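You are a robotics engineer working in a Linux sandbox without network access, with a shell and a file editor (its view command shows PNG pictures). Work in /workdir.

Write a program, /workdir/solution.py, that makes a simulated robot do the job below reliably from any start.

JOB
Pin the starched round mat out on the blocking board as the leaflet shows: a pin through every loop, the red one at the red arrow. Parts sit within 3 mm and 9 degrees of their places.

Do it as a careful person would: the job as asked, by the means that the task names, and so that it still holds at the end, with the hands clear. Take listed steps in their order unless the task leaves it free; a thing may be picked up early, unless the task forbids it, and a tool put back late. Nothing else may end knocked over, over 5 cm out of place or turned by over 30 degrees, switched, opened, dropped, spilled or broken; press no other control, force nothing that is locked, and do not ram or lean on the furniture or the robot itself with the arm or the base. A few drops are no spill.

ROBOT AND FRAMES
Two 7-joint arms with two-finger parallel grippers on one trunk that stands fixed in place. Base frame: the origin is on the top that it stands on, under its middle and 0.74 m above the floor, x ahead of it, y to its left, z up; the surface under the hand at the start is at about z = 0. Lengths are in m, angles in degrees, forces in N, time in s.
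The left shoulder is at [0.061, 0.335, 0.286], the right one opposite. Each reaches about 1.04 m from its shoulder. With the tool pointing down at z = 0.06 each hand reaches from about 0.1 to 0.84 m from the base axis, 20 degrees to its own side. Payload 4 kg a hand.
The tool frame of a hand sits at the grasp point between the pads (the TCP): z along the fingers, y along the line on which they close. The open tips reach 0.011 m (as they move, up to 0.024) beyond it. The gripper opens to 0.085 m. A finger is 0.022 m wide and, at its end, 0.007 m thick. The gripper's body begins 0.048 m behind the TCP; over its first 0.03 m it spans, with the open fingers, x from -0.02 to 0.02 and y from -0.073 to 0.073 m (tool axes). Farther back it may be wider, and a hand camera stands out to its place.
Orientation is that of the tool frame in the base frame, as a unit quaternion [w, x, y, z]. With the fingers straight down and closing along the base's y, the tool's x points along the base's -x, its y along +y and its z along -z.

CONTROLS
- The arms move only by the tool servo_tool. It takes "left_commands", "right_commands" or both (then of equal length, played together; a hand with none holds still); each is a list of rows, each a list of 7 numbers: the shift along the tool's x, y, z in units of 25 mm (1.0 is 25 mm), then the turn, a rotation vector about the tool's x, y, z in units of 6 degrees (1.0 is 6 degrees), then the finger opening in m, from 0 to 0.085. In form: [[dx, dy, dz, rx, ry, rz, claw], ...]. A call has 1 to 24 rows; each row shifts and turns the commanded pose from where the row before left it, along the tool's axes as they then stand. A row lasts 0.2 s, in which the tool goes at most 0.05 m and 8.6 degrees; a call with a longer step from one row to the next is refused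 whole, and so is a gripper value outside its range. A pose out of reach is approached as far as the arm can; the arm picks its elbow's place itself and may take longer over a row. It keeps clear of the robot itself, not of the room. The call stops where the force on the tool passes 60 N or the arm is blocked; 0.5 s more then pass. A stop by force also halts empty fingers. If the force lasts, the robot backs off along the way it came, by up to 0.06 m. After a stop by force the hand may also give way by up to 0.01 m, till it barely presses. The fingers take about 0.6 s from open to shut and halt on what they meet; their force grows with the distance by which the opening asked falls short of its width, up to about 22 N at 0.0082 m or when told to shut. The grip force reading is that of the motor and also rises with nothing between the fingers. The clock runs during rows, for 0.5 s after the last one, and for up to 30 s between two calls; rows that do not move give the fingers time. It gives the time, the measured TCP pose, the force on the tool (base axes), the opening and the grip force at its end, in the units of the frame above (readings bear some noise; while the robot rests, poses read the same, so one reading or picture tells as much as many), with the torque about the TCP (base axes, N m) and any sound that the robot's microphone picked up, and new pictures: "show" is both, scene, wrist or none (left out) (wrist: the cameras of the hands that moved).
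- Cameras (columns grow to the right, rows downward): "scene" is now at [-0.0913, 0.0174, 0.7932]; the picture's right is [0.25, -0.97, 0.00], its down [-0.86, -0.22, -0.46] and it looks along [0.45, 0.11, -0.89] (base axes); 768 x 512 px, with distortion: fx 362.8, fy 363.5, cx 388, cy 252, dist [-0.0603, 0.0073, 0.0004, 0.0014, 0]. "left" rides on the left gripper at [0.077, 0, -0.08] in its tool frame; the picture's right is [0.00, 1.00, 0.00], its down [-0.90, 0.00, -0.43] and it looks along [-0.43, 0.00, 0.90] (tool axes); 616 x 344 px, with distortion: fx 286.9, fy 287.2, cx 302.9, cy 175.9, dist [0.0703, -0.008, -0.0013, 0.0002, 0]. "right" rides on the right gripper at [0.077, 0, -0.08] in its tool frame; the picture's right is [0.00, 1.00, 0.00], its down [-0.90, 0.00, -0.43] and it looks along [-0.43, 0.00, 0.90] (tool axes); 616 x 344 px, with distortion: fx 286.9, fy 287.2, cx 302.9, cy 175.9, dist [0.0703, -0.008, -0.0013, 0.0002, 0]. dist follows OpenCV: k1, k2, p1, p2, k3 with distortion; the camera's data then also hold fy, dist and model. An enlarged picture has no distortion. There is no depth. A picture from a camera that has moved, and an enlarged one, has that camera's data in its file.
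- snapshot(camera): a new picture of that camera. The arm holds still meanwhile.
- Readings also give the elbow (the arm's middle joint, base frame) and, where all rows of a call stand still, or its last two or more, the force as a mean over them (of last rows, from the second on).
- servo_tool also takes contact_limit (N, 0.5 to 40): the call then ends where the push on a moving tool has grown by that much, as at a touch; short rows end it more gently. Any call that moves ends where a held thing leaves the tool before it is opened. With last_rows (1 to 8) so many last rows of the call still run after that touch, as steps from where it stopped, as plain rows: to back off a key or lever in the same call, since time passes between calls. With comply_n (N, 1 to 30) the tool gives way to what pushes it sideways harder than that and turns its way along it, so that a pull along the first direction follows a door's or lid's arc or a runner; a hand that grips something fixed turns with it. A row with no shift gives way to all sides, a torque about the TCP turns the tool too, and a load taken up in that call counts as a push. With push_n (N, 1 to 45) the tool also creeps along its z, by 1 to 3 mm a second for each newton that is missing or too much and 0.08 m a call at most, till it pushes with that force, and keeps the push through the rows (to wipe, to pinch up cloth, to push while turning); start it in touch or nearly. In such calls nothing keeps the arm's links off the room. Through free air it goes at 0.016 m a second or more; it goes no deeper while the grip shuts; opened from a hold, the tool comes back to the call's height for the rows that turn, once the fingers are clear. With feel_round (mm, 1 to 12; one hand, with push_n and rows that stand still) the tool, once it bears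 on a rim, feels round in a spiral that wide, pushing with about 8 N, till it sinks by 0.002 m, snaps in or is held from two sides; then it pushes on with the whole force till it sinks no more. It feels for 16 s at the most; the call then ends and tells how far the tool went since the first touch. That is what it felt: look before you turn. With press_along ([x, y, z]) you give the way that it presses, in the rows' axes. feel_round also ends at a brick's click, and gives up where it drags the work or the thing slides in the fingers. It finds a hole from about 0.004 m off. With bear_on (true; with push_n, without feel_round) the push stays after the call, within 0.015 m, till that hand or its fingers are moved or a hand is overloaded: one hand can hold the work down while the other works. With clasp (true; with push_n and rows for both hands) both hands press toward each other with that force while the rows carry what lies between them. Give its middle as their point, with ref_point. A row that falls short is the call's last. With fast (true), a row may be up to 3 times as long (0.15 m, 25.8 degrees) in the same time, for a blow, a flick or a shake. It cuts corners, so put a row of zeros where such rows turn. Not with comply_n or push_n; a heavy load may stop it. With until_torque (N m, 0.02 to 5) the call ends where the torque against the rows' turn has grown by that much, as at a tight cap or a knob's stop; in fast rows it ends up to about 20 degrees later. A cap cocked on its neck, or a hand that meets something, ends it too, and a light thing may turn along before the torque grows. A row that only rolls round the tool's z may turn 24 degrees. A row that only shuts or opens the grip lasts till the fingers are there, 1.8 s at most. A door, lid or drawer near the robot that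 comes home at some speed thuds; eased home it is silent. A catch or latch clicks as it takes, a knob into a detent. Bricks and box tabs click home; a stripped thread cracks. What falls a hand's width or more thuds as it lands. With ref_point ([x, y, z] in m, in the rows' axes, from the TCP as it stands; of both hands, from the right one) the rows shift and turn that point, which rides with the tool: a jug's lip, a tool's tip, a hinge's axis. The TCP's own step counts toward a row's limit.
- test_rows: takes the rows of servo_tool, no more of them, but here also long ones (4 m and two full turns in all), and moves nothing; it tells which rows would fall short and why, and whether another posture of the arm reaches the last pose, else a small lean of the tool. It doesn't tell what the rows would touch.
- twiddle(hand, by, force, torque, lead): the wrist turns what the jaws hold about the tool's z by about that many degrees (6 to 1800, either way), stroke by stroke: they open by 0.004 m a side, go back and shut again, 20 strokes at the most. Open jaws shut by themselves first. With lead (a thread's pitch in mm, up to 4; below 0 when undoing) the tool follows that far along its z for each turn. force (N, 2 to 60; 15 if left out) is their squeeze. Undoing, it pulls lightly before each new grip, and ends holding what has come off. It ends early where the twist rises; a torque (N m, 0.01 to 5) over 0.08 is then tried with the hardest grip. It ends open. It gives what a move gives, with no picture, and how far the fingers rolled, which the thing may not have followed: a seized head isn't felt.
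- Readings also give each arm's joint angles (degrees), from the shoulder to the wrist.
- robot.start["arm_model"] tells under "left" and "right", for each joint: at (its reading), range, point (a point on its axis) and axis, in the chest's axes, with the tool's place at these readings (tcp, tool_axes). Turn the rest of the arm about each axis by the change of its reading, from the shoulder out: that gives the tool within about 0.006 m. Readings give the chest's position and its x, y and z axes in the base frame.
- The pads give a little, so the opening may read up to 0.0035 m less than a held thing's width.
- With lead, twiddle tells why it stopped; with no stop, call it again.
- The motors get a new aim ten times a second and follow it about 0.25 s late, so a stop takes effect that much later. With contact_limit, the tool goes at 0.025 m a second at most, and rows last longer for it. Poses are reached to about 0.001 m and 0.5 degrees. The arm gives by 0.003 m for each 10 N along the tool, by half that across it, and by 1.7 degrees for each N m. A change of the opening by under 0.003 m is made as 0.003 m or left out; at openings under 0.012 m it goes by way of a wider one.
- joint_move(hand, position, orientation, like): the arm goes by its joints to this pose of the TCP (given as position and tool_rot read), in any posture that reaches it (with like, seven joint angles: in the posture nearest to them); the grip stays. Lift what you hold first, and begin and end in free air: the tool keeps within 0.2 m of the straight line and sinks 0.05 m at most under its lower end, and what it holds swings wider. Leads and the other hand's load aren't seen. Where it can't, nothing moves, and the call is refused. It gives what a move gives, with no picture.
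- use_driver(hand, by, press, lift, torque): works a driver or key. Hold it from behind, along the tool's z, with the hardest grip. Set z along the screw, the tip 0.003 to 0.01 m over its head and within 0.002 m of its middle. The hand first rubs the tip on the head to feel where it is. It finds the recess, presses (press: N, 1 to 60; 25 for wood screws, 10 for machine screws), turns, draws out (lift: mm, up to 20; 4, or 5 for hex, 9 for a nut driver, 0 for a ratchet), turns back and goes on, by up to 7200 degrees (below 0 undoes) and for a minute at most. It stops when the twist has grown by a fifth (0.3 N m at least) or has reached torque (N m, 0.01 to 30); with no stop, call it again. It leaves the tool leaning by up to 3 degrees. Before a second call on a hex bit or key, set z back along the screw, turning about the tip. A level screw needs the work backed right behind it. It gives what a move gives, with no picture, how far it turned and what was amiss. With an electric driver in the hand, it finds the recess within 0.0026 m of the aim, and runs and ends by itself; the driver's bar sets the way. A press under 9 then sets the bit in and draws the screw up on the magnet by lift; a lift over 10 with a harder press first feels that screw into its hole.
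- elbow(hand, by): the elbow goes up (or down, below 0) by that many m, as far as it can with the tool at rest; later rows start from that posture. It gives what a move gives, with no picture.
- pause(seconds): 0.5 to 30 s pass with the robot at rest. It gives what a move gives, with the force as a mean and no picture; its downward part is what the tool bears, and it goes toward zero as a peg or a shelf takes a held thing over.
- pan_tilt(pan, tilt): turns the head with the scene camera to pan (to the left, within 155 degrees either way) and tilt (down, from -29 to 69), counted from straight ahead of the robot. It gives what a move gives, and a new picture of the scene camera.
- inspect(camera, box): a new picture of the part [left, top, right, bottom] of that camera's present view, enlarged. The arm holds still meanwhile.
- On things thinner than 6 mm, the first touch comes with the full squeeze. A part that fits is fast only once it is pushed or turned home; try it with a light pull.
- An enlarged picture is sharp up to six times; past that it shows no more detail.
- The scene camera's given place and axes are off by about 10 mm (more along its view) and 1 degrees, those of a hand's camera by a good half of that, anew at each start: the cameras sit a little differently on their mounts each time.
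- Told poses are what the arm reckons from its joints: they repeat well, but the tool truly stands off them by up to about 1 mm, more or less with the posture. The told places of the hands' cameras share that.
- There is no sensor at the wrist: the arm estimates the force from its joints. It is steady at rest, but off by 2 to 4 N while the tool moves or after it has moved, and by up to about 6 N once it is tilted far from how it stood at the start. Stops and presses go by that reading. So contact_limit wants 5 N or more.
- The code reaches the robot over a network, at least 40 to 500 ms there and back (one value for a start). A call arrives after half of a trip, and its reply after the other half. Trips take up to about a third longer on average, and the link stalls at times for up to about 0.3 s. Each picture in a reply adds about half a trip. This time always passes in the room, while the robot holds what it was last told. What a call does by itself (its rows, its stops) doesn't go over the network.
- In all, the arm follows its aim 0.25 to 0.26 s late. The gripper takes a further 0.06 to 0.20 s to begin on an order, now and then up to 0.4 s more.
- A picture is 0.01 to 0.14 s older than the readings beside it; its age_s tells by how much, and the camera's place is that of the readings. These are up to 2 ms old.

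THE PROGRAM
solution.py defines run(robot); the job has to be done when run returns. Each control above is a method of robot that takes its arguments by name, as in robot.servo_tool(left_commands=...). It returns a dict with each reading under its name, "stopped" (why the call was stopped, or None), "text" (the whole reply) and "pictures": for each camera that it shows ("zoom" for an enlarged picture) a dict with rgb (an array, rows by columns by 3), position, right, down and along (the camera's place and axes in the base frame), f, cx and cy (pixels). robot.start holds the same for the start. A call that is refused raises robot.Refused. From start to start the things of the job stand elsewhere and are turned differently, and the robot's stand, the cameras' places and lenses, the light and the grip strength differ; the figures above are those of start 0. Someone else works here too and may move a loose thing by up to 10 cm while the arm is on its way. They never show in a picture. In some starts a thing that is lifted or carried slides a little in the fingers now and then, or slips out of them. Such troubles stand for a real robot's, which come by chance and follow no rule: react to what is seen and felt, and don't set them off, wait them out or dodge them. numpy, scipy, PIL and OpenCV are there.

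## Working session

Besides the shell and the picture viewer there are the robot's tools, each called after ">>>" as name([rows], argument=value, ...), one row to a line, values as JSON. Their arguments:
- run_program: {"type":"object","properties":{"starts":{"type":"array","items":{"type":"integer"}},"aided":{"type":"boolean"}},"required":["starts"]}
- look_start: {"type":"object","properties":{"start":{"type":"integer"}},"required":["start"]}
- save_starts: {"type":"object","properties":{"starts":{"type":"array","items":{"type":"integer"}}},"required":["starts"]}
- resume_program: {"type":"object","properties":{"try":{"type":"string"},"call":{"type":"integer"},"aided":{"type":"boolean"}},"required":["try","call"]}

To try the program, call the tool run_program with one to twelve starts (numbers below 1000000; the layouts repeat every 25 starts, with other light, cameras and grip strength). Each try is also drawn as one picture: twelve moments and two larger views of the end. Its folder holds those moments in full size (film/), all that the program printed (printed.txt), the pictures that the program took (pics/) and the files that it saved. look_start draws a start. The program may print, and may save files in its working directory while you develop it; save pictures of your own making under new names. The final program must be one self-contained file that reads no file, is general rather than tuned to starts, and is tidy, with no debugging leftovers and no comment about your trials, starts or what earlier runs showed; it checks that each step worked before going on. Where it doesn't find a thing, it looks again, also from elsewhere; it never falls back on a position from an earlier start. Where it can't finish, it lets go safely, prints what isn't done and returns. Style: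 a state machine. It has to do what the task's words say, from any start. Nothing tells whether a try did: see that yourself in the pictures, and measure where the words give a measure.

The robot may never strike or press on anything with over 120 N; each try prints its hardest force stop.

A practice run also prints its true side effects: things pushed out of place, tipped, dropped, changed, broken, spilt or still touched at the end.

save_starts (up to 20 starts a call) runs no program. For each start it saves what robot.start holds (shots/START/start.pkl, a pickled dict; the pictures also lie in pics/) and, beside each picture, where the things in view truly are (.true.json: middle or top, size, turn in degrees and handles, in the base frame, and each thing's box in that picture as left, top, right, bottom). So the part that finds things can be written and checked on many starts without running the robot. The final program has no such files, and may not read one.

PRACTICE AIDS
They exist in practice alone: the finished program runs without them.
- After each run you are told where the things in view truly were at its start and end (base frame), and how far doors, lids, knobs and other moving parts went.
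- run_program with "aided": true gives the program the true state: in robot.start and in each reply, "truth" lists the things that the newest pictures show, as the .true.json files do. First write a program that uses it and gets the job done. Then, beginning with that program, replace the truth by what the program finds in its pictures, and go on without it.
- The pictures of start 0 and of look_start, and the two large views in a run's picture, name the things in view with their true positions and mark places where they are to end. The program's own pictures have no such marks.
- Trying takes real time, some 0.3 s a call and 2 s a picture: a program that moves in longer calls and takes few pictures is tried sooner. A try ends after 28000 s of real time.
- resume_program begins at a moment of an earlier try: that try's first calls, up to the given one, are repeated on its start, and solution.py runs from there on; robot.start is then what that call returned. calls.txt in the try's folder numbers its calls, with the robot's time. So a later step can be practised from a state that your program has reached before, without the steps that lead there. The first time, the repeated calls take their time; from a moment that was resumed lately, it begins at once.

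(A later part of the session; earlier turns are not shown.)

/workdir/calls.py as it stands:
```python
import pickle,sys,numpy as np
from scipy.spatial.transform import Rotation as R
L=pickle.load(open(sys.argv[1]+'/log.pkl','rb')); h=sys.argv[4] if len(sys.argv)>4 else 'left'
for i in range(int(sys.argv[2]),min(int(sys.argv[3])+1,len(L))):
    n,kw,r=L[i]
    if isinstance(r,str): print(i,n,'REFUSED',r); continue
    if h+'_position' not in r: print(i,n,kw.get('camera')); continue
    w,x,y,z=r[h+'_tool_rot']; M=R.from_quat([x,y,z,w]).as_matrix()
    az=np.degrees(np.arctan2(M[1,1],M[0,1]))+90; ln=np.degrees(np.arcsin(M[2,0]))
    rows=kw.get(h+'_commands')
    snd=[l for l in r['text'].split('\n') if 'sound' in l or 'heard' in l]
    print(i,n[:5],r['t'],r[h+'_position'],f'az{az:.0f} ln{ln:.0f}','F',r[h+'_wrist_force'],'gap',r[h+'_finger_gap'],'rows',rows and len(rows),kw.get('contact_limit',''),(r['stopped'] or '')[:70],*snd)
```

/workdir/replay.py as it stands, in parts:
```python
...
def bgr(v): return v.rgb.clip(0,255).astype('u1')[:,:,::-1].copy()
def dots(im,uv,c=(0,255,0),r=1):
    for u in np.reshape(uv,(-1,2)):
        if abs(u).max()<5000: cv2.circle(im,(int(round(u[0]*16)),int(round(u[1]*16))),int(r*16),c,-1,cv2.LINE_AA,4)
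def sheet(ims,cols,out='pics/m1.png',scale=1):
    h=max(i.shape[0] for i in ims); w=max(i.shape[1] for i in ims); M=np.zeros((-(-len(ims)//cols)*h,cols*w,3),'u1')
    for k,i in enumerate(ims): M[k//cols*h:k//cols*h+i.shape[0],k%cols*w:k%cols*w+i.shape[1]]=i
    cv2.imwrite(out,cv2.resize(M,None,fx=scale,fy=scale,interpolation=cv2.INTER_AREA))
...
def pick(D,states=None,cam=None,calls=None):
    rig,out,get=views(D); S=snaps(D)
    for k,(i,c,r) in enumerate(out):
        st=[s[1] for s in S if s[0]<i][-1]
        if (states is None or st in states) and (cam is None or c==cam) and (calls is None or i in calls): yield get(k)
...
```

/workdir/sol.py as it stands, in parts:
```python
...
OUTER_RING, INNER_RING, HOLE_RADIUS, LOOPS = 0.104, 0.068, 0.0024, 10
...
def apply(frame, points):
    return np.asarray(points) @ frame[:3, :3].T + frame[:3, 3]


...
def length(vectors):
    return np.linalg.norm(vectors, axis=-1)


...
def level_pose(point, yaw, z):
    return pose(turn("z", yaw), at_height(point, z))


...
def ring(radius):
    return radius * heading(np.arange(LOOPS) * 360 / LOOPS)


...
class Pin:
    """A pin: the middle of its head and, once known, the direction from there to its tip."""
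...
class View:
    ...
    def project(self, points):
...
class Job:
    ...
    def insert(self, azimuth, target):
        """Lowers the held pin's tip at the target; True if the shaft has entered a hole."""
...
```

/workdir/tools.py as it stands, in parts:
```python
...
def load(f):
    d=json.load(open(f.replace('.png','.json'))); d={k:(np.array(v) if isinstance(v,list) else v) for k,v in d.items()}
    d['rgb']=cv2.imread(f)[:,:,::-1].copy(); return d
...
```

>>> run_program(starts=[1,3,6,7,11,20], aided=true)

```text
start 1: the program ran to its end; ended at 949 s after 517 calls; force stops 0; side effects: none; picture: runs/011_start1/film.png
truly, at the start (base frame, m): blocking board middle [0.321, 0.173, 0.01], turned 96.0 degrees; starched round mat middle [0.391, -0.075, 0.048], turned -76.0 degrees; red blocking pin middle [0.355, 0.352, 0.007], turned -72.0 degrees; blue blocking pin middle [0.375, 0.446, 0.024], turned 90.0 degrees; blue blocking pin middle [0.375, 0.404, 0.024], turned 90.0 degrees; blue blocking pin middle [0.415, 0.446, 0.024], turned 90.0 degrees; blue blocking pin middle [0.457, 0.359, 0.007], turned 59.0 degrees; blue blocking pin middle [0.536, 0.478, 0.007], turned 99.0 degrees; blue blocking pin middle [0.516, 0.387, 0.007], turned 66.0 degrees; blue blocking pin middle [0.306, 0.496, 0.007], turned 85.0 degrees; blue blocking pin middle [0.251, 0.351, 0.007], turned 88.0 degrees; blue blocking pin middle [0.428, 0.499, 0.007], turned 67.0 degrees; drying stand middle [0.391, -0.075, 0.023], turned 93.0 degrees; pin block middle [0.375, 0.425, 0.01], turned -90.0 degrees; leaflet middle [0.639, 0.2, 0.133], turned -90.0 degrees
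truly, at the end (base frame, m): blocking board middle [0.321, 0.173, 0.01], turned 96.0 degrees; starched round mat middle [0.321, 0.174, 0.022], turned -84.0 degrees; red blocking pin middle [0.217, 0.163, 0.026], turned -105.0 degrees; blue blocking pin middle [0.363, 0.078, 0.026], turned 30.0 degrees; blue blocking pin middle [0.343, 0.275, 0.026], turned 85.0 degrees; blue blocking pin middle [0.279, 0.269, 0.026], turned 99.0 degrees; blue blocking pin middle [0.298, 0.071, 0.026], turned -85.0 degrees; blue blocking pin middle [0.231, 0.226, 0.026], turned -105.0 degrees; blue blocking pin middle [0.243, 0.104, 0.026], turned -105.0 degrees; blue blocking pin middle [0.398, 0.243, 0.026], turned 35.0 degrees; blue blocking pin middle [0.425, 0.183, 0.026], turned -20.0 degrees; blue blocking pin middle [0.41, 0.121, 0.026], turned -105.0 degrees; wooden peg middle [0.345, -0.42, 0.058], turned 90.0 degrees; wooden peg middle [0.395, -0.42, 0.058], turned 90.0 degrees; wooden peg middle [0.345, -0.47, 0.058], turned 90.0 degrees; wooden peg middle [0.395, -0.47, 0.058], turned 90.0 degrees
check_pin 0 [-2.6  0.1  0.9] 1 0.82
check_pin 5 [0.7 1.9 2.6] 14 0.53
check_pin 2 [-0.6 -1.1  1.4] 7 0.55
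check_pin 7 [-5.1 -0.1 -2.6] 13 0.5
check_pin 3 [-0.8  4.8 -3.1] 10 0.67
check_pin 8 [-6.1  0.9 -3.5] 10 0.33
check_pin 1 [ 7.  -4.2  5.2] 19 0.5
set_pin: joint_move was refused: it found no way there; nothing moved
check_pin 6 [-2.7  1.3  1.2] 5 0.48
check_pin 4 [-3.3  1.6  0.3] 3 0.47
check_pin 9 [0. 0. 0.] 0 0.0
done 1
real 853 cpu 40

start 3: the program ran to its end; ended at 929 s after 568 calls; force stops 0; side effects: none; picture: runs/011_start3/film.png
truly, at the start (base frame, m): blocking board middle [0.348, 0.148, 0.01], turned -92.0 degrees; starched round mat middle [0.25, -0.128, 0.048], turned -52.0 degrees; red blocking pin middle [0.335, 0.354, 0.024], turned 90.0 degrees; blue blocking pin middle [0.386, 0.457, 0.007], turned -135.0 degrees; blue blocking pin middle [0.412, 0.323, 0.007], turned -73.0 degrees; blue blocking pin middle [0.44, 0.466, 0.007], turned 150.0 degrees; blue blocking pin middle [0.415, 0.356, 0.024], turned 90.0 degrees; blue blocking pin middle [0.54, 0.415, 0.007], turned -52.0 degrees; blue blocking pin middle [0.494, 0.345, 0.007], turned 170.0 degrees; blue blocking pin middle [0.181, 0.396, 0.007], turned 35.0 degrees; blue blocking pin middle [0.345, 0.313, 0.007], turned -70.0 degrees; blue blocking pin middle [0.329, 0.475, 0.007], turned 35.0 degrees; pin block middle [0.375, 0.375, 0.01], turned -90.0 degrees; leaflet middle [0.63, 0.165, 0.133], turned -90.0 degrees
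truly, at the end (base frame, m): blocking board middle [0.348, 0.148, 0.01], turned -92.0 degrees; starched round mat middle [0.348, 0.148, 0.022], turned -56.0 degrees; red blocking pin middle [0.451, 0.144, 0.026], turned 66.0 degrees; blue blocking pin middle [0.434, 0.206, 0.026], turned -125.0 degrees; blue blocking pin middle [0.383, 0.245, 0.026], turned -176.0 degrees; blue blocking pin middle [0.43, 0.084, 0.026], turned 15.0 degrees; blue blocking pin middle [0.312, 0.049, 0.026], turned 41.0 degrees; blue blocking pin middle [0.266, 0.212, 0.026], turned -104.0 degrees; blue blocking pin middle [0.319, 0.247, 0.026], turned -144.0 degrees; blue blocking pin middle [0.376, 0.047, 0.026], turned -37.0 degrees; blue blocking pin middle [0.243, 0.151, 0.026], turned -85.0 degrees; blue blocking pin middle [0.262, 0.089, 0.026], turned -60.0 degrees; wooden peg middle [0.345, -0.47, 0.058], turned 90.0 degrees; wooden peg middle [0.395, -0.47, 0.058], turned 90.0 degrees; wooden peg middle [0.345, -0.52, 0.058], turned 90.0 degrees; pin block middle [0.374, 0.375, 0.01], turned -90.0 degrees
check_pin 0 [-3.9  2.1 -2.6] 11 0.62
check_pin 5 [ 9.4 -1.5  5.6] 16 0.15
set_pin: joint_move was refused: it found no way there; nothing moved
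check_pin 2 [-0.8  1.5  1.3] 5 0.52
check_pin 7 [-0.8  4.  -1.7] 8 0.62
check_pin 3 [-2.4  5.5  0.1] 1 0.67
grip_pin: stopped in row 4 (left hand): the held thing left the tool; the commanded pose is now the measured one
check_pin 8 [0. 0. 0.] 0 0.0
check_pin 1 [ 1.7 -6.4  3.1] 12 0.47
check_pin 6 [0. 0. 0.] 0 0.0
set_pin: joint_move was refused: it found no way there; nothing moved
check_pin 4 [21.4  9.1  6.2] 13 0.32
check_pin 9 [-0.   0.4  3. ] 17 0.15
done 3
real 887 cpu 45

start 6: the program ran to its end; ended at 1026 s after 583 calls; force stops 0; side effects: none; picture: runs/011_start6/film.png
truly, at the start (base frame, m): blocking board middle [0.381, 0.131, 0.01], turned -88.0 degrees; starched round mat middle [0.325, -0.144, 0.048], turned -68.0 degrees; red blocking pin middle [0.342, 0.309, 0.007], turned -6.0 degrees; blue blocking pin middle [0.365, 0.459, 0.007], turned -175.0 degrees; blue blocking pin middle [0.413, 0.277, 0.007], turned 70.0 degrees; blue blocking pin middle [0.415, 0.396, 0.024], turned 90.0 degrees; blue blocking pin middle [0.415, 0.356, 0.024], turned 90.0 degrees; blue blocking pin middle [0.539, 0.406, 0.007], turned 7.0 degrees; blue blocking pin middle [0.508, 0.343, 0.007], turned -172.0 degrees; blue blocking pin middle [0.167, 0.382, 0.007], turned 120.0 degrees; blue blocking pin middle [0.302, 0.318, 0.007], turned 82.0 degrees; blue blocking pin middle [0.335, 0.396, 0.024], turned 90.0 degrees; pin block middle [0.375, 0.375, 0.01], turned -90.0 degrees; leaflet middle [0.646, 0.115, 0.133], turned -91.0 degrees
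truly, at the end (base frame, m): blocking board middle [0.381, 0.131, 0.01], turned -88.0 degrees; starched round mat middle [0.381, 0.133, 0.022], turned -88.0 degrees; red blocking pin middle [0.484, 0.135, 0.026], turned 151.0 degrees; blue blocking pin middle [0.294, 0.19, 0.026], turned -135.0 degrees; blue blocking pin middle [0.277, 0.128, 0.026], turned -45.0 degrees; blue blocking pin middle [0.345, 0.229, 0.026], turned 89.0 degrees; blue blocking pin middle [0.409, 0.231, 0.026], turned 80.0 degrees; blue blocking pin middle [0.462, 0.195, 0.026], turned 155.0 degrees; blue blocking pin middle [0.352, 0.032, 0.026], turned -15.0 degrees; blue blocking pin middle [0.299, 0.067, 0.026], turned 4.0 degrees; blue blocking pin middle [0.467, 0.073, 0.026], turned -65.0 degrees; blue blocking pin middle [0.416, 0.033, 0.026], turned 40.0 degrees; wooden peg middle [0.345, -0.47, 0.058], turned 90.0 degrees; wooden peg middle [0.395, -0.47, 0.058], turned 90.0 degrees; wooden peg middle [0.345, -0.52, 0.058], turned 90.0 degrees; pin block middle [0.375, 0.375, 0.01], turned -90.0 degrees
check_pin 0 [ 3.5  6.  -2.4] 9 0.93
check_pin 5 [0. 0. 0.] 0 0.0
grip_pin: the fingers missed the pin
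check_pin 2 [-2.5  5.8 -4.8] 11 0.33
check_pin 7 [0. 0. 0.] 0 0.0
check_pin 3 [-5.2  3.1 -5.2] 11 0.35
inspect_pin: the pin is no longer there
check_pin 8 [-3.   2.9 -3.7] 9 0.62
check_pin 1 [-1.1 -2.4  1.9] 19 0.4
check_pin 6 [0. 0. 0.] 0 0.0
check_pin 4 [0. 0. 0.] 0 0.0
grip_pin: the fingers missed the pin
grip_pin: the fingers missed the pin
grip_pin: the fingers missed the pin
grip_pin: the fingers missed the pin
check_pin 9 [0. 0. 0.] 0 0.0
done 6
real 896 cpu 60

start 7: the program ran to its end; ended at 1052 s after 559 calls; force stops 0; side effects: none; picture: runs/011_start7/film.png
truly, at the start (base frame, m): blocking board middle [0.296, 0.367, 0.01], turned -78.0 degrees; starched round mat middle [0.327, 0.115, 0.048], turned -104.0 degrees; red blocking pin middle [0.264, 0.571, 0.007], turned -50.0 degrees; blue blocking pin middle [0.36, 0.711, 0.007], turned 118.0 degrees; blue blocking pin middle [0.325, 0.604, 0.024], turned 90.0 degrees; blue blocking pin middle [0.391, 0.705, 0.007], turned 170.0 degrees; blue blocking pin middle [0.412, 0.562, 0.007], turned -82.0 degrees; blue blocking pin middle [0.455, 0.644, 0.007], turned -1.0 degrees; blue blocking pin middle [0.459, 0.616, 0.007], turned 106.0 degrees; blue blocking pin middle [0.054, 0.625, 0.007], turned 42.0 degrees; blue blocking pin middle [0.066, 0.469, 0.007], turned 127.0 degrees; leaflet middle [0.579, 0.443, 0.133], turned -89.0 degrees; pin block middle [0.325, 0.625, 0.01], turned -90.0 degrees; wooden peg middle [0.345, -0.22, 0.058], turned 90.0 degrees; wooden peg middle [0.295, -0.22, 0.058], turned 90.0 degrees; steel spindle middle [0.4, -0.245, 0.059], turned 90.0 degrees
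truly, at the end (base frame, m): blocking board middle [0.296, 0.367, 0.01], turned -78.0 degrees; starched round mat middle [0.296, 0.366, 0.022], turned -114.0 degrees; red blocking pin middle [0.398, 0.388, 0.026], turned 178.0 degrees; blue blocking pin middle [0.226, 0.289, 0.026], turned -75.0 degrees; blue blocking pin middle [0.308, 0.47, 0.026], turned 125.0 degrees; blue blocking pin middle [0.202, 0.409, 0.026], turned 125.0 degrees; blue blocking pin middle [0.194, 0.346, 0.026], turned -75.0 degrees; blue blocking pin middle [0.347, 0.276, 0.026], turned -155.0 degrees; blue blocking pin middle [0.39, 0.324, 0.026], turned -105.0 degrees; blue blocking pin middle [0.366, 0.443, 0.026], turned -15.0 degrees; blue blocking pin middle [0.284, 0.263, 0.026], turned -60.0 degrees; blue blocking pin middle [0.245, 0.457, 0.026], turned -80.0 degrees; wooden peg middle [0.295, -0.27, 0.058], turned 90.0 degrees; wooden peg middle [0.345, -0.27, 0.058], turned 90.0 degrees; wooden peg middle [0.295, -0.22, 0.058], turned 90.0 degrees; wooden peg middle [0.345, -0.22, 0.058], turned 90.0 degrees
check_pin 0 [-1.9  1.6  0. ] 4 0.7
check_pin 5 [0. 0. 0.] 0 0.0
check_pin 2 [ -9.3  -4.6 -11. ] 5 0.37
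check_pin 7 [2.9 1.  2.8] 19 0.3
check_pin 3 [ 1.5 -1.4  1.6] 19 0.42
grip_pin: there is no room to grip the pin
check_pin 8 [-1.8  0.4  0.5] 2 0.58
check_pin 1 [3.4 1.6 2.8] 19 0.43
set_pin: joint_move was refused: it found no way there; nothing moved
set_pin: joint_move was refused: it found no way there; nothing moved
check_pin 6 [ 0.  -1.2  1.3] 19 0.2
inspect_pin: the pin is no longer there
check_pin 4 [17.2 15.7  6.5] 15 0.23
inspect_pin: no place to look from
check_pin 9 [-1.2 -0.2  1. ] 4 0.47
done 5
real 954 cpu 45

start 11: the program ran to its end; ended at 925 s after 505 calls; force stops 0; side effects: none; picture: runs/011_start11/film.png
truly, at the start (base frame, m): blocking board middle [0.337, 0.301, 0.01], turned -101.0 degrees; starched round mat middle [0.351, 0.054, 0.048], turned -85.0 degrees; red blocking pin middle [0.344, 0.494, 0.007], turned -2.0 degrees; blue blocking pin middle [0.268, 0.671, 0.007], turned -85.0 degrees; blue blocking pin middle [0.389, 0.526, 0.024], turned 80.0 degrees; blue blocking pin middle [0.395, 0.691, 0.007], turned 94.0 degrees; blue blocking pin middle [0.428, 0.52, 0.024], turned 80.0 degrees; blue blocking pin middle [0.333, 0.692, 0.007], turned -178.0 degrees; blue blocking pin middle [0.468, 0.512, 0.024], turned 80.0 degrees; blue blocking pin middle [0.161, 0.619, 0.007], turned -48.0 degrees; blue blocking pin middle [0.108, 0.473, 0.007], turned 92.0 degrees; blue blocking pin middle [0.236, 0.514, 0.007], turned 102.0 degrees; wooden peg middle [0.395, -0.27, 0.058], turned 90.0 degrees; wooden peg middle [0.345, -0.27, 0.058], turned 90.0 degrees; pin block middle [0.392, 0.546, 0.01], turned -100.0 degrees; wooden peg middle [0.395, -0.32, 0.058], turned 90.0 degrees
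truly, at the end (base frame, m): blocking board middle [0.337, 0.301, 0.01], turned -101.0 degrees; starched round mat middle [0.338, 0.302, 0.022], turned -101.0 degrees; red blocking pin middle [0.439, 0.281, 0.026], turned -165.0 degrees; blue blocking pin middle [0.243, 0.258, 0.026], turned -49.0 degrees; blue blocking pin middle [0.234, 0.322, 0.026], turned 107.0 degrees; blue blocking pin middle [0.266, 0.378, 0.026], turned -85.0 degrees; blue blocking pin middle [0.286, 0.21, 0.026], turned 46.0 degrees; blue blocking pin middle [0.407, 0.225, 0.026], turned 75.0 degrees; blue blocking pin middle [0.325, 0.405, 0.026], turned -15.0 degrees; blue blocking pin middle [0.432, 0.345, 0.026], turned -35.0 degrees; blue blocking pin middle [0.349, 0.198, 0.026], turned -30.0 degrees; blue blocking pin middle [0.387, 0.393, 0.026], turned -139.0 degrees; wooden peg middle [0.345, -0.32, 0.058], turned 90.0 degrees; wooden peg middle [0.345, -0.27, 0.058], turned 90.0 degrees; wooden peg middle [0.395, -0.32, 0.058], turned 90.0 degrees; wooden peg middle [0.395, -0.27, 0.058], turned 90.0 degrees
check_pin 0 [-1.1  0.9  0.7] 3 0.8
check_pin 5 [-6.4 -0.3 -2.3] 8 0.32
check_pin 2 [-4.6  4.6 -0.6] 1 0.5
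check_pin 7 [-4.4  1.5 -1.8] 9 0.52
check_pin 3 [-2.  -2.6 -2.3] 12 0.52
check_pin 8 [0. 0. 0.] 0 0.0
check_pin 1 [1.6 8.6 4.6] 18 0.43
check_pin 6 [0. 0. 0.] 0 0.0
check_pin 4 [24.6  7.6  6.9] 25 0.32
grip_pin: the pin has moved
inspect_pin: the pin is no longer there
check_pin 9 [0. 0. 0.] 0 0.0
done 2
real 801 cpu 42

start 20: the program ran to its end; ended at 975 s after 565 calls; force stops 0; side effects: none; picture: runs/011_start20/film.png
truly, at the start (base frame, m): blocking board middle [0.328, 0.361, 0.01], turned -88.0 degrees; starched round mat middle [0.327, 0.12, 0.048], turned -95.0 degrees; red blocking pin middle [0.285, 0.604, 0.024], turned 90.0 degrees; blue blocking pin middle [0.272, 0.71, 0.007], turned -125.0 degrees; blue blocking pin middle [0.234, 0.528, 0.007], turned -79.0 degrees; blue blocking pin middle [0.44, 0.71, 0.007], turned 11.0 degrees; blue blocking pin middle [0.365, 0.606, 0.024], turned 90.0 degrees; blue blocking pin middle [0.473, 0.651, 0.007], turned 144.0 degrees; blue blocking pin middle [0.447, 0.55, 0.007], turned 68.0 degrees; blue blocking pin middle [0.075, 0.612, 0.007], turned -164.0 degrees; blue blocking pin middle [0.245, 0.604, 0.024], turned 90.0 degrees; blue blocking pin middle [0.285, 0.646, 0.024], turned 90.0 degrees; pin block middle [0.325, 0.625, 0.01], turned -90.0 degrees; wooden peg middle [0.345, -0.22, 0.058], turned 90.0 degrees; wooden peg middle [0.295, -0.22, 0.058], turned 90.0 degrees; steel spindle middle [0.4, -0.245, 0.059], turned 90.0 degrees
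truly, at the end (base frame, m): blocking board middle [0.328, 0.361, 0.01], turned -88.0 degrees; starched round mat middle [0.328, 0.362, 0.022], turned -87.0 degrees; red blocking pin middle [0.431, 0.365, 0.026], turned 40.0 degrees; blue blocking pin middle [0.242, 0.419, 0.026], turned -35.0 degrees; blue blocking pin middle [0.224, 0.357, 0.026], turned -45.0 degrees; blue blocking pin middle [0.246, 0.297, 0.026], turned -60.0 degrees; blue blocking pin middle [0.299, 0.262, 0.026], turned 95.0 degrees; blue blocking pin middle [0.41, 0.425, 0.026], turned -35.0 degrees; blue blocking pin middle [0.356, 0.461, 0.026], turned 160.0 degrees; blue blocking pin middle [0.414, 0.303, 0.026], turned -24.0 degrees; blue blocking pin middle [0.292, 0.459, 0.026], turned 95.0 degrees; blue blocking pin middle [0.364, 0.263, 0.026], turned 66.0 degrees; wooden peg middle [0.295, -0.27, 0.058], turned 90.0 degrees; wooden peg middle [0.345, -0.27, 0.058], turned 90.0 degrees; wooden peg middle [0.295, -0.22, 0.058], turned 90.0 degrees; wooden peg middle [0.345, -0.22, 0.058], turned 90.0 degrees
check_pin 0 [-4.8  4.2 -5. ] 11 0.63
check_pin 5 [0. 0. 0.] 0 0.0
set_pin: joint_move was refused: it found no way there; nothing moved
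set_pin: the pin did not go in
check_pin 2 [ 17.2 -41.   16.6] 18 0.13
check_pin 7 [-7.   0.1 -4. ] 13 0.5
check_pin 3 [-2.3 -3.5 -3.3] 3 0.35
check_pin 8 [-4.5  1.7 -3.8] 9 0.58
check_pin 1 [5.9 9.7 5.3] 19 0.17
check_pin 6 [0. 0. 0.] 0 0.0
check_pin 4 [17.4 12.1  5.7] 19 0.33
check_pin 9 [0. 0. 0.] 0 0.0
done 2
real 890 cpu 39
```

View /workdir/runs/011_start6/film.png

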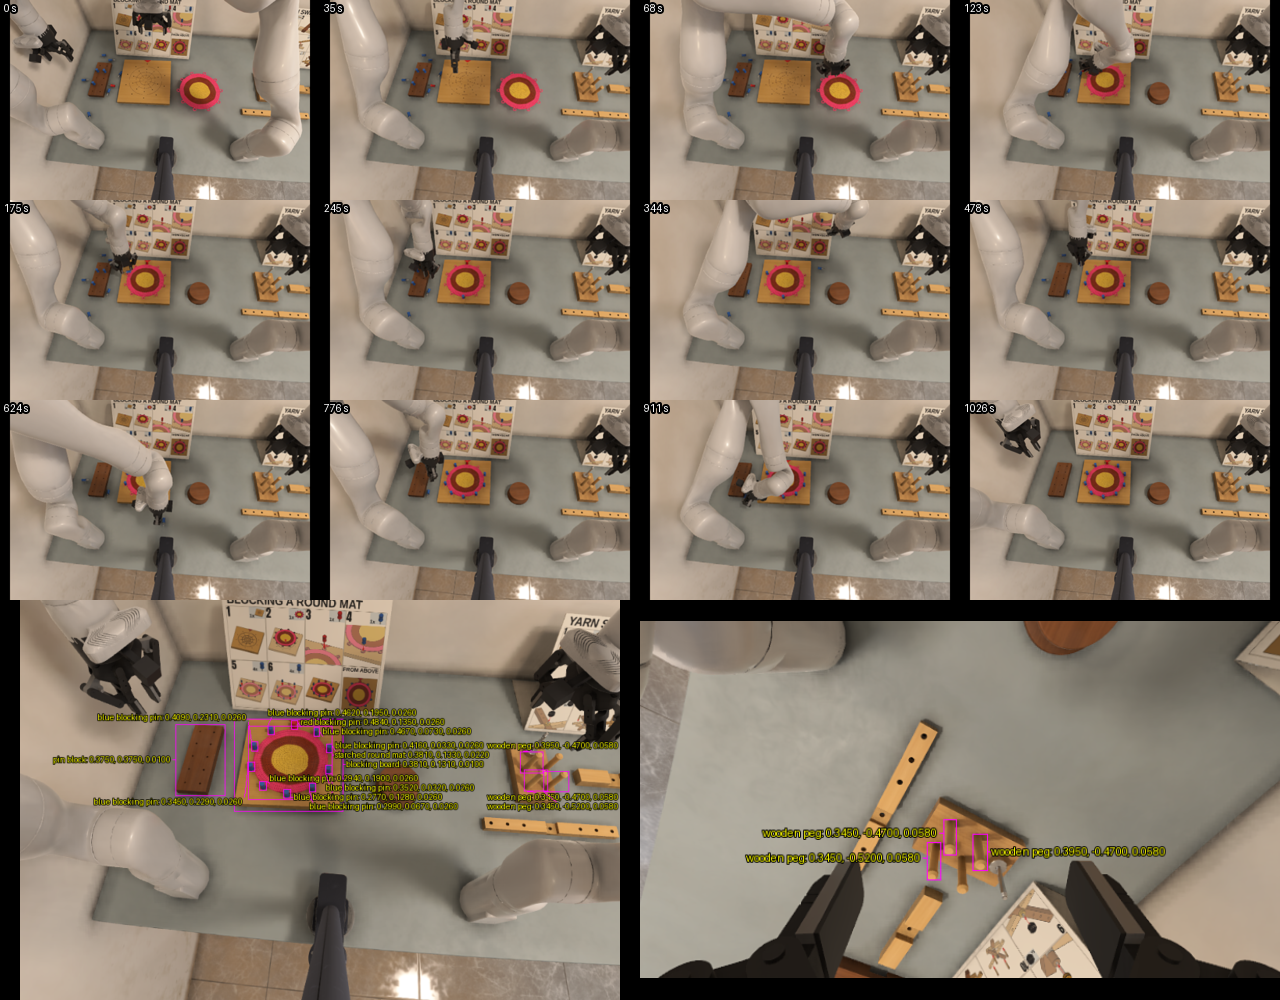

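```bash
cd /workdir; cat > ev.py <<'E'
import pickle,sys,numpy as np
from sol import *
for D in sys.argv[1:]:
    L=pickle.load(open(D+'/log.pkl','rb'))
    T=[r['truth'] for n,kw,r in L if not isinstance(r,str) and r.get('truth') and r['pictures'] and any('board' in t['name'] for t in r['truth'])]
    if not T: print(D,'no truth'); continue
    T=max(T[-4:][::-1],key=lambda T:sum('blocking pin' in t['name'] for t in T))
    g=lambda n:[t for t in T if n in t['name']]
    b=level_pose(g('board')[0]['centre'],g('board')[0]['yaw']+90,.02); H=apply(b,ring(OUTER_RING)); m=g('mat')[0]
    o=[]
    for t in g('blocking pin'):
        d=length((H-t['centre'])[:,:2]); o.append((int(d.argmin()),t['name'][0],round(d.min()*1000,1),t['centre'][2],t['tilt']))
    print(D,'mat',round(length((np.array(m['centre'])-b[:3,3])[:2])*1000,1),len(o),' '.join(f"{a}{c}:{d}/{z*1000:.0f}/{t:.0f}" for a,c,d,z,t in sorted(o)))
E
python3 ev.py runs/011_*; for s in 1 3 6 7 11 20; do echo $s $(grep mat_error runs/011_start$s/trace.txt | awk '{print $2}'); grep find_hole runs/011_start$s/trace.txt | sed 's/find_hole//' | tr -d '\n' | tr -s ' '; echo; done
```

```text
runs/011_start1 mat 1.0 10 0r:1.0/26/0 1b:0.9/26/0 2b:1.4/26/0 3b:0.3/26/0 4b:1.1/26/0 5b:1.0/26/0 6b:0.5/26/0 7b:0.5/26/0 8b:1.0/26/0 9b:1.0/26/0
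runs/011_start11 mat 1.4 10 0r:0.2/26/0 1b:0.7/26/0 2b:1.1/26/0 3b:1.0/26/0 4b:0.9/26/0 5b:1.5/26/0 6b:1.0/26/0 7b:0.6/26/0 8b:0.7/26/0 9b:0.9/26/0
runs/011_start20 mat 1.0 10 0r:1.0/26/0 1b:0.1/26/0 2b:0.7/26/0 3b:0.5/26/0 4b:0.3/26/0 5b:0.4/26/0 6b:0.1/26/0 7b:1.0/26/0 8b:0.5/26/0 9b:0.3/26/0
runs/011_start3 mat 0.0 10 0r:1.0/26/0 1b:0.3/26/0 2b:0.9/26/0 3b:1.0/26/0 4b:0.1/26/0 5b:1.2/26/0 6b:0.9/26/0 7b:1.3/26/0 8b:1.2/26/0 9b:0.1/26/0
runs/011_start6 mat 2.0 10 0r:1.0/26/0 1b:1.0/26/0 2b:0.7/26/0 3b:0.5/26/0 4b:1.1/26/0 5b:0.6/26/0 6b:0.1/26/0 7b:1.0/26/0 8b:0.6/26/0 9b:0.3/26/0
runs/011_start7 mat 1.0 10 0r:0.7/26/0 1b:1.4/26/0 2b:1.2/26/0 3b:1.0/26/0 4b:1.1/26/0 5b:0.7/26/0 6b:0.8/26/0 7b:1.3/26/0 8b:1.4/26/0 9b:1.2/26/0
1 258.42 3.31 1.24
 [-1.9 0.1 0. ] [-0.5 -2. 0. ] [-1.5 -0.4 0. ] [-1.1 -0.1 0. ] [-0.8 0.3 0. ] [-0.9 -0.2 0. ] [-1.5 0.1 0. ] [-1.3 0.4 0. ] [-1.2 0.5 0. ] [-1.8 -0.2 0. ]
3 293.53 1.34 0.93
 [-0.4 -0.6 0. ] [-1.8 0.3 0. ] [-0.1 1. 0. ] [-0.6 0.8 0. ] [-0.1 1.1 0. ] [-0.9 -2.9 0. ] [0. 1.1 0. ] [-1.9 -1.3 0. ] [-0.9 -1.1 0. ] [-0.8 -2.5 0. ]
6 280.99 0.97
 [-0.4 -1. 0. ] [ 0.4 -0.1 0. ] [ 0.3 -0.6 0. ] [0.7 0.2 0. ] [ 0.5 -0.7 0. ] [-0.2 -0.5 0. ] [ 0.1 -0.2 0. ] [ 0.2 -0.3 0. ] [0.5 0. 0. ] [ 0.6 -0.2 0. ]
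7 258.04 1.4 1.14
 [-0.6 -0.5 0. ] [-0.8 -0.9 0. ] [-0.5 -1. 0. ] [-0.8 -0.9 0. ] [-0.9 -0.8 0. ] [-1.3 -0.3 0. ] [-0.3 -1.2 0. ] [-1.1 -0.7 0. ] [-0.5 -1.1 0. ] [-1.3 -0.3 0. ]
11 248.24 1.18
 [-0.8 0.1 0. ] [-0.6 0.6 0. ] [-0.5 0. 0. ] [-1.3 0. 0. ] [0.1 0.1 0. ] [-1.1 -0.6 0. ] [-0.4 -1.3 0. ] [-0.8 0.4 0. ] [-0.6 0.3 0. ] [-1.1 -1.1 0. ]
20 246.36 3.19 1.1
 [-0.5 -0.8 0. ] [-0.5 -0.6 0. ] [ 6.5 -0.5 0. ] [-0.8 0.2 0. ] [-0.9 -0.8 0. ] [-0.3 -0.6 0. ] [-1.1 -0.7 0. ] [ 0.4 -0.8 0. ] [-0.5 -0.9 0. ] [-0.3 -1. 0. ] [-0.1 -1. 0. ]
```

```bash
cd /workdir && python3 - <<'E'
import pickle,numpy as np
from sol import *
np.set_printoptions(precision=3,suppress=True,linewidth=200)
for s in (1,3,6,7,11,20):
    L=pickle.load(open(f'runs/011_start{s}/log.pkl','rb')); last=L[0][2]; n0=0; tj=0
    for i,(n,kw,r) in enumerate(L):
        if n=='joint_move' and kw['hand']=='left':
            d=length(np.array(kw['position'])-last['left_position']); dq=np.array(kw['like'])-last['left_joint angles']
            if isinstance(r,str): print(s,i,'REF d',round(d,3),np.round(last['left_joint angles']),np.round(kw['like']))
            elif d<0.004: n0+=1; tj+=r['t']-last['t']; (abs(dq).max()>45) and print(s,i,'null',np.round(last['left_joint angles']),np.round(kw['like']),np.round(r['left_joint angles']),round(r['t']-last['t'],1))
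            elif abs(np.array(kw['like'])-r['left_joint angles']).max()>20: print(s,i,'off',np.round(last['left_joint angles']),np.round(kw['like']),np.round(r['left_joint angles']))
        if not isinstance(r,str) and 'left_position' in r: last=r
    print(s,'null moves',n0,round(tj))
E
grep -B3 -A1 -E "missed|no longer|no place|has moved" runs/011_start{6,7,11}/trace.txt | cut -d- -f2- | tr '\n' ' ' | sed 's/runs\/011_//g; s/ -- /\n/g'
```

```text
1 378 REF d 0.143 [ 71.  44.  26. 116. -22. -41. -65.] [  58.   30.   14.  103. -168.   20.  127.]
1 null moves 28 49
3 187 REF d 0.132 [ 40.  32.  -8. 121.  83.  -2. -27.] [ 68.  29.  -8. 131.  72.  37. -35.]
3 477 REF d 0.378 [ 38.  24.  36. 131. -88. -16.  45.] [  92.    0.  101.  130. -123.   51.   96.]
3 null moves 20 31
6 null moves 16 25
7 391 REF d 0.156 [-92.  29.  39. 135.  70. -11.   4.] [-83.  31.  36. 141.  79.  26. -28.]
7 413 REF d 0.033 [-97.  26. -12. 136. 109. -28.  16.] [-53.  22.   2. 137.  81.   8.  -4.]
7 null moves 28 51
11 null moves 26 42
20 195 REF d 0.103 [ 12.  14. -12. 133. -89. -18.  16.] [  8.  20. -11. 129. -47.   8.  23.]
20 null moves 24 38
[143] t=234.5 check_pin [144] t=234.5 inspect_pin [149] t=245.1 grip_pin start6/trace.txt:   SETBACK the fingers missed the pin [157] t=257.8 recover - [256] t=432.7 insert [260] t=440.8 check_pin [261] t=440.8 inspect_pin start6/trace.txt:   SETBACK the pin is no longer there [267] t=451.9 recover - [444] t=764.9 check_pin [445] t=764.9 inspect_pin [451] t=777.0 grip_pin start6/trace.txt:   SETBACK the fingers missed the pin [459] t=788.3 recover [460] t=791.1 inspect_pin [467] t=803.7 grip_pin start6/trace.txt:   SETBACK the fingers missed the pin [480] t=828.6 recover [481] t=831.6 inspect_pin [488] t=845.0 grip_pin start6/trace.txt:   SETBACK the fingers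 missed the pin [497] t=861.1 recover [498] t=864.1 inspect_pin [508] t=886.6 grip_pin start6/trace.txt:   SETBACK the fingers missed the pin [520] t=910.7 recover - [443] t=831.3 insert [447] t=839.9 check_pin [448] t=839.9 inspect_pin start7/trace.txt:   SETBACK the pin is no longer there [453] t=847.7 recover - [495] t=922.7 insert [499] t=931.2 check_pin [500] t=931.2 inspect_pin start7/trace.txt:   SETBACK no place to look from [500] t=931.2 recover - [402] t=725.4 grip_pin [414] t=748.6 lay_pin [425] t=775.3 grip_pin start11/trace.txt:   SETBACK the pin has moved [433] t=796.5 recover [434] t=798.5 inspect_pin start11/trace.txt:   SETBACK the pin is no longer there [440] t=807.7 recover 
```

```bash
cd /workdir && python3 calls.py runs/011_start6 152 157; for a in 456 477 494 517; do python3 calls.py runs/011_start6 $a $((a+3)); done; cat > /tmp/a.py <<'E'
import sys; sys.path.insert(0,'/workdir')
from replay import *
from sol import *
ims=[]
def show(v):
    im=bgr(v); p=v.snap['pin']
    if p: dots(im,v.project(p['head']),(0,255,0),2)
    if p and p['axis'] is not None: dots(im,v.project(Pin(**p).tip),(0,255,255),2)
    cv2.putText(im,f'{v.call} {v.state}',(5,20),0,.7,(0,255,0),2); ims.append(cv2.resize(im,(420,235)))
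for v in pick('runs/011_start6',calls=[*range(145,170),*range(446,540)]): show(v)
for v in pick('runs/011_start11',calls=range(420,441)): show(v)
sheet(ims[:21],3)
E
python3 /tmp/a.py
```

```text
152 servo 250.5 [0.3031, 0.2983, 0.0662] az95 ln15 F [1.1, 1.1, 0.8] gap 0.0505 rows 3  
153 servo 251.3 [0.3028, 0.3004, 0.0562] az94 ln15 F [0.8, 1.4, -0.1] gap 0.0505 rows 1  
154 servo 253.1 [0.3025, 0.3076, 0.0306] az94 ln15 F [0.6, 0.9, 1.0] gap 0.0505 rows 6 6 
155 servo 254.2 [0.3027, 0.3076, 0.0277] az94 ln15 F [0.0, 1.4, 1.3] gap 0.0505 rows 3 5 
156 servo 255.8 [0.3032, 0.3077, 0.0301] az94 ln15 F [-0.1, -0.5, 9.2] gap 0.0211 rows 3  
157 servo 257.8 [0.3029, 0.3079, 0.03] az94 ln15 F [0.0, 1.3, 1.8] gap 0.0502 rows 3  
456 servo 783.6 [0.2946, 0.3061, 0.0312] az91 ln15 F [0.1, 1.1, 0.8] gap 0.0505 rows 6 6 
457 servo 784.7 [0.2948, 0.3074, 0.0277] az91 ln15 F [-0.1, 0.3, 1.1] gap 0.0505 rows 3 5 
458 servo 786.3 [0.2954, 0.3065, 0.0303] az91 ln15 F [2.6, 0.7, 8.9] gap 0.0215 rows 3  
459 servo 788.3 [0.2952, 0.3066, 0.0303] az91 ln15 F [0.8, 1.4, 0.1] gap 0.0505 rows 3  
477 servo 824.4 [0.2885, 0.3036, 0.0319] az89 ln30 F [0.8, 1.2, 2.1] gap 0.0502 rows 6 6 
478 servo 825.5 [0.2884, 0.306, 0.0284] az89 ln30 F [0.2, 1.8, 1.5] gap 0.0502 rows 3 5 
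479 servo 827.1 [0.2881, 0.3048, 0.0289] az89 ln30 F [-0.4, 1.6, 2.0] gap 0.0224 rows 3  
480 servo 828.6 [0.2883, 0.305, 0.0286] az89 ln30 F [-0.3, 1.3, 0.9] gap 0.0502 rows 3  
494 servo 855.8 [0.2808, 0.3096, 0.0322] az-88 ln-30 F [0.3, 1.7, 1.5] gap 0.0502 rows 6 6 
495 servo 857.0 [0.2807, 0.3111, 0.0283] az-88 ln-30 F [0.2, 2.5, 1.2] gap 0.0502 rows 3 5 
496 servo 858.5 [0.2815, 0.3106, 0.0295] az-88 ln-30 F [0.7, 0.8, 3.8] gap 0.0211 rows 3  
497 servo 861.1 [0.2815, 0.3106, 0.0295] az-88 ln-30 F [-0.4, 1.1, -0.3] gap 0.0502 rows 3  
517 servo 906.5 [0.2699, 0.307, 0.0299] az78 ln42 F [-0.2, 0.0, 1.9] gap 0.0502 rows 6 6 
518 servo 907.6 [0.2708, 0.3092, 0.0276] az78 ln42 F [0.4, 0.6, 1.8] gap 0.0502 rows 3 5 
519 servo 909.2 [0.2704, 0.3087, 0.0286] az78 ln42 F [0.5, 1.0, 4.2] gap 0.0208 rows 3  
520 servo 910.7 [0.2703, 0.3086, 0.0278] az78 ln42 F [0.6, 1.2, 1.7] gap 0.0495 rows 3  
```

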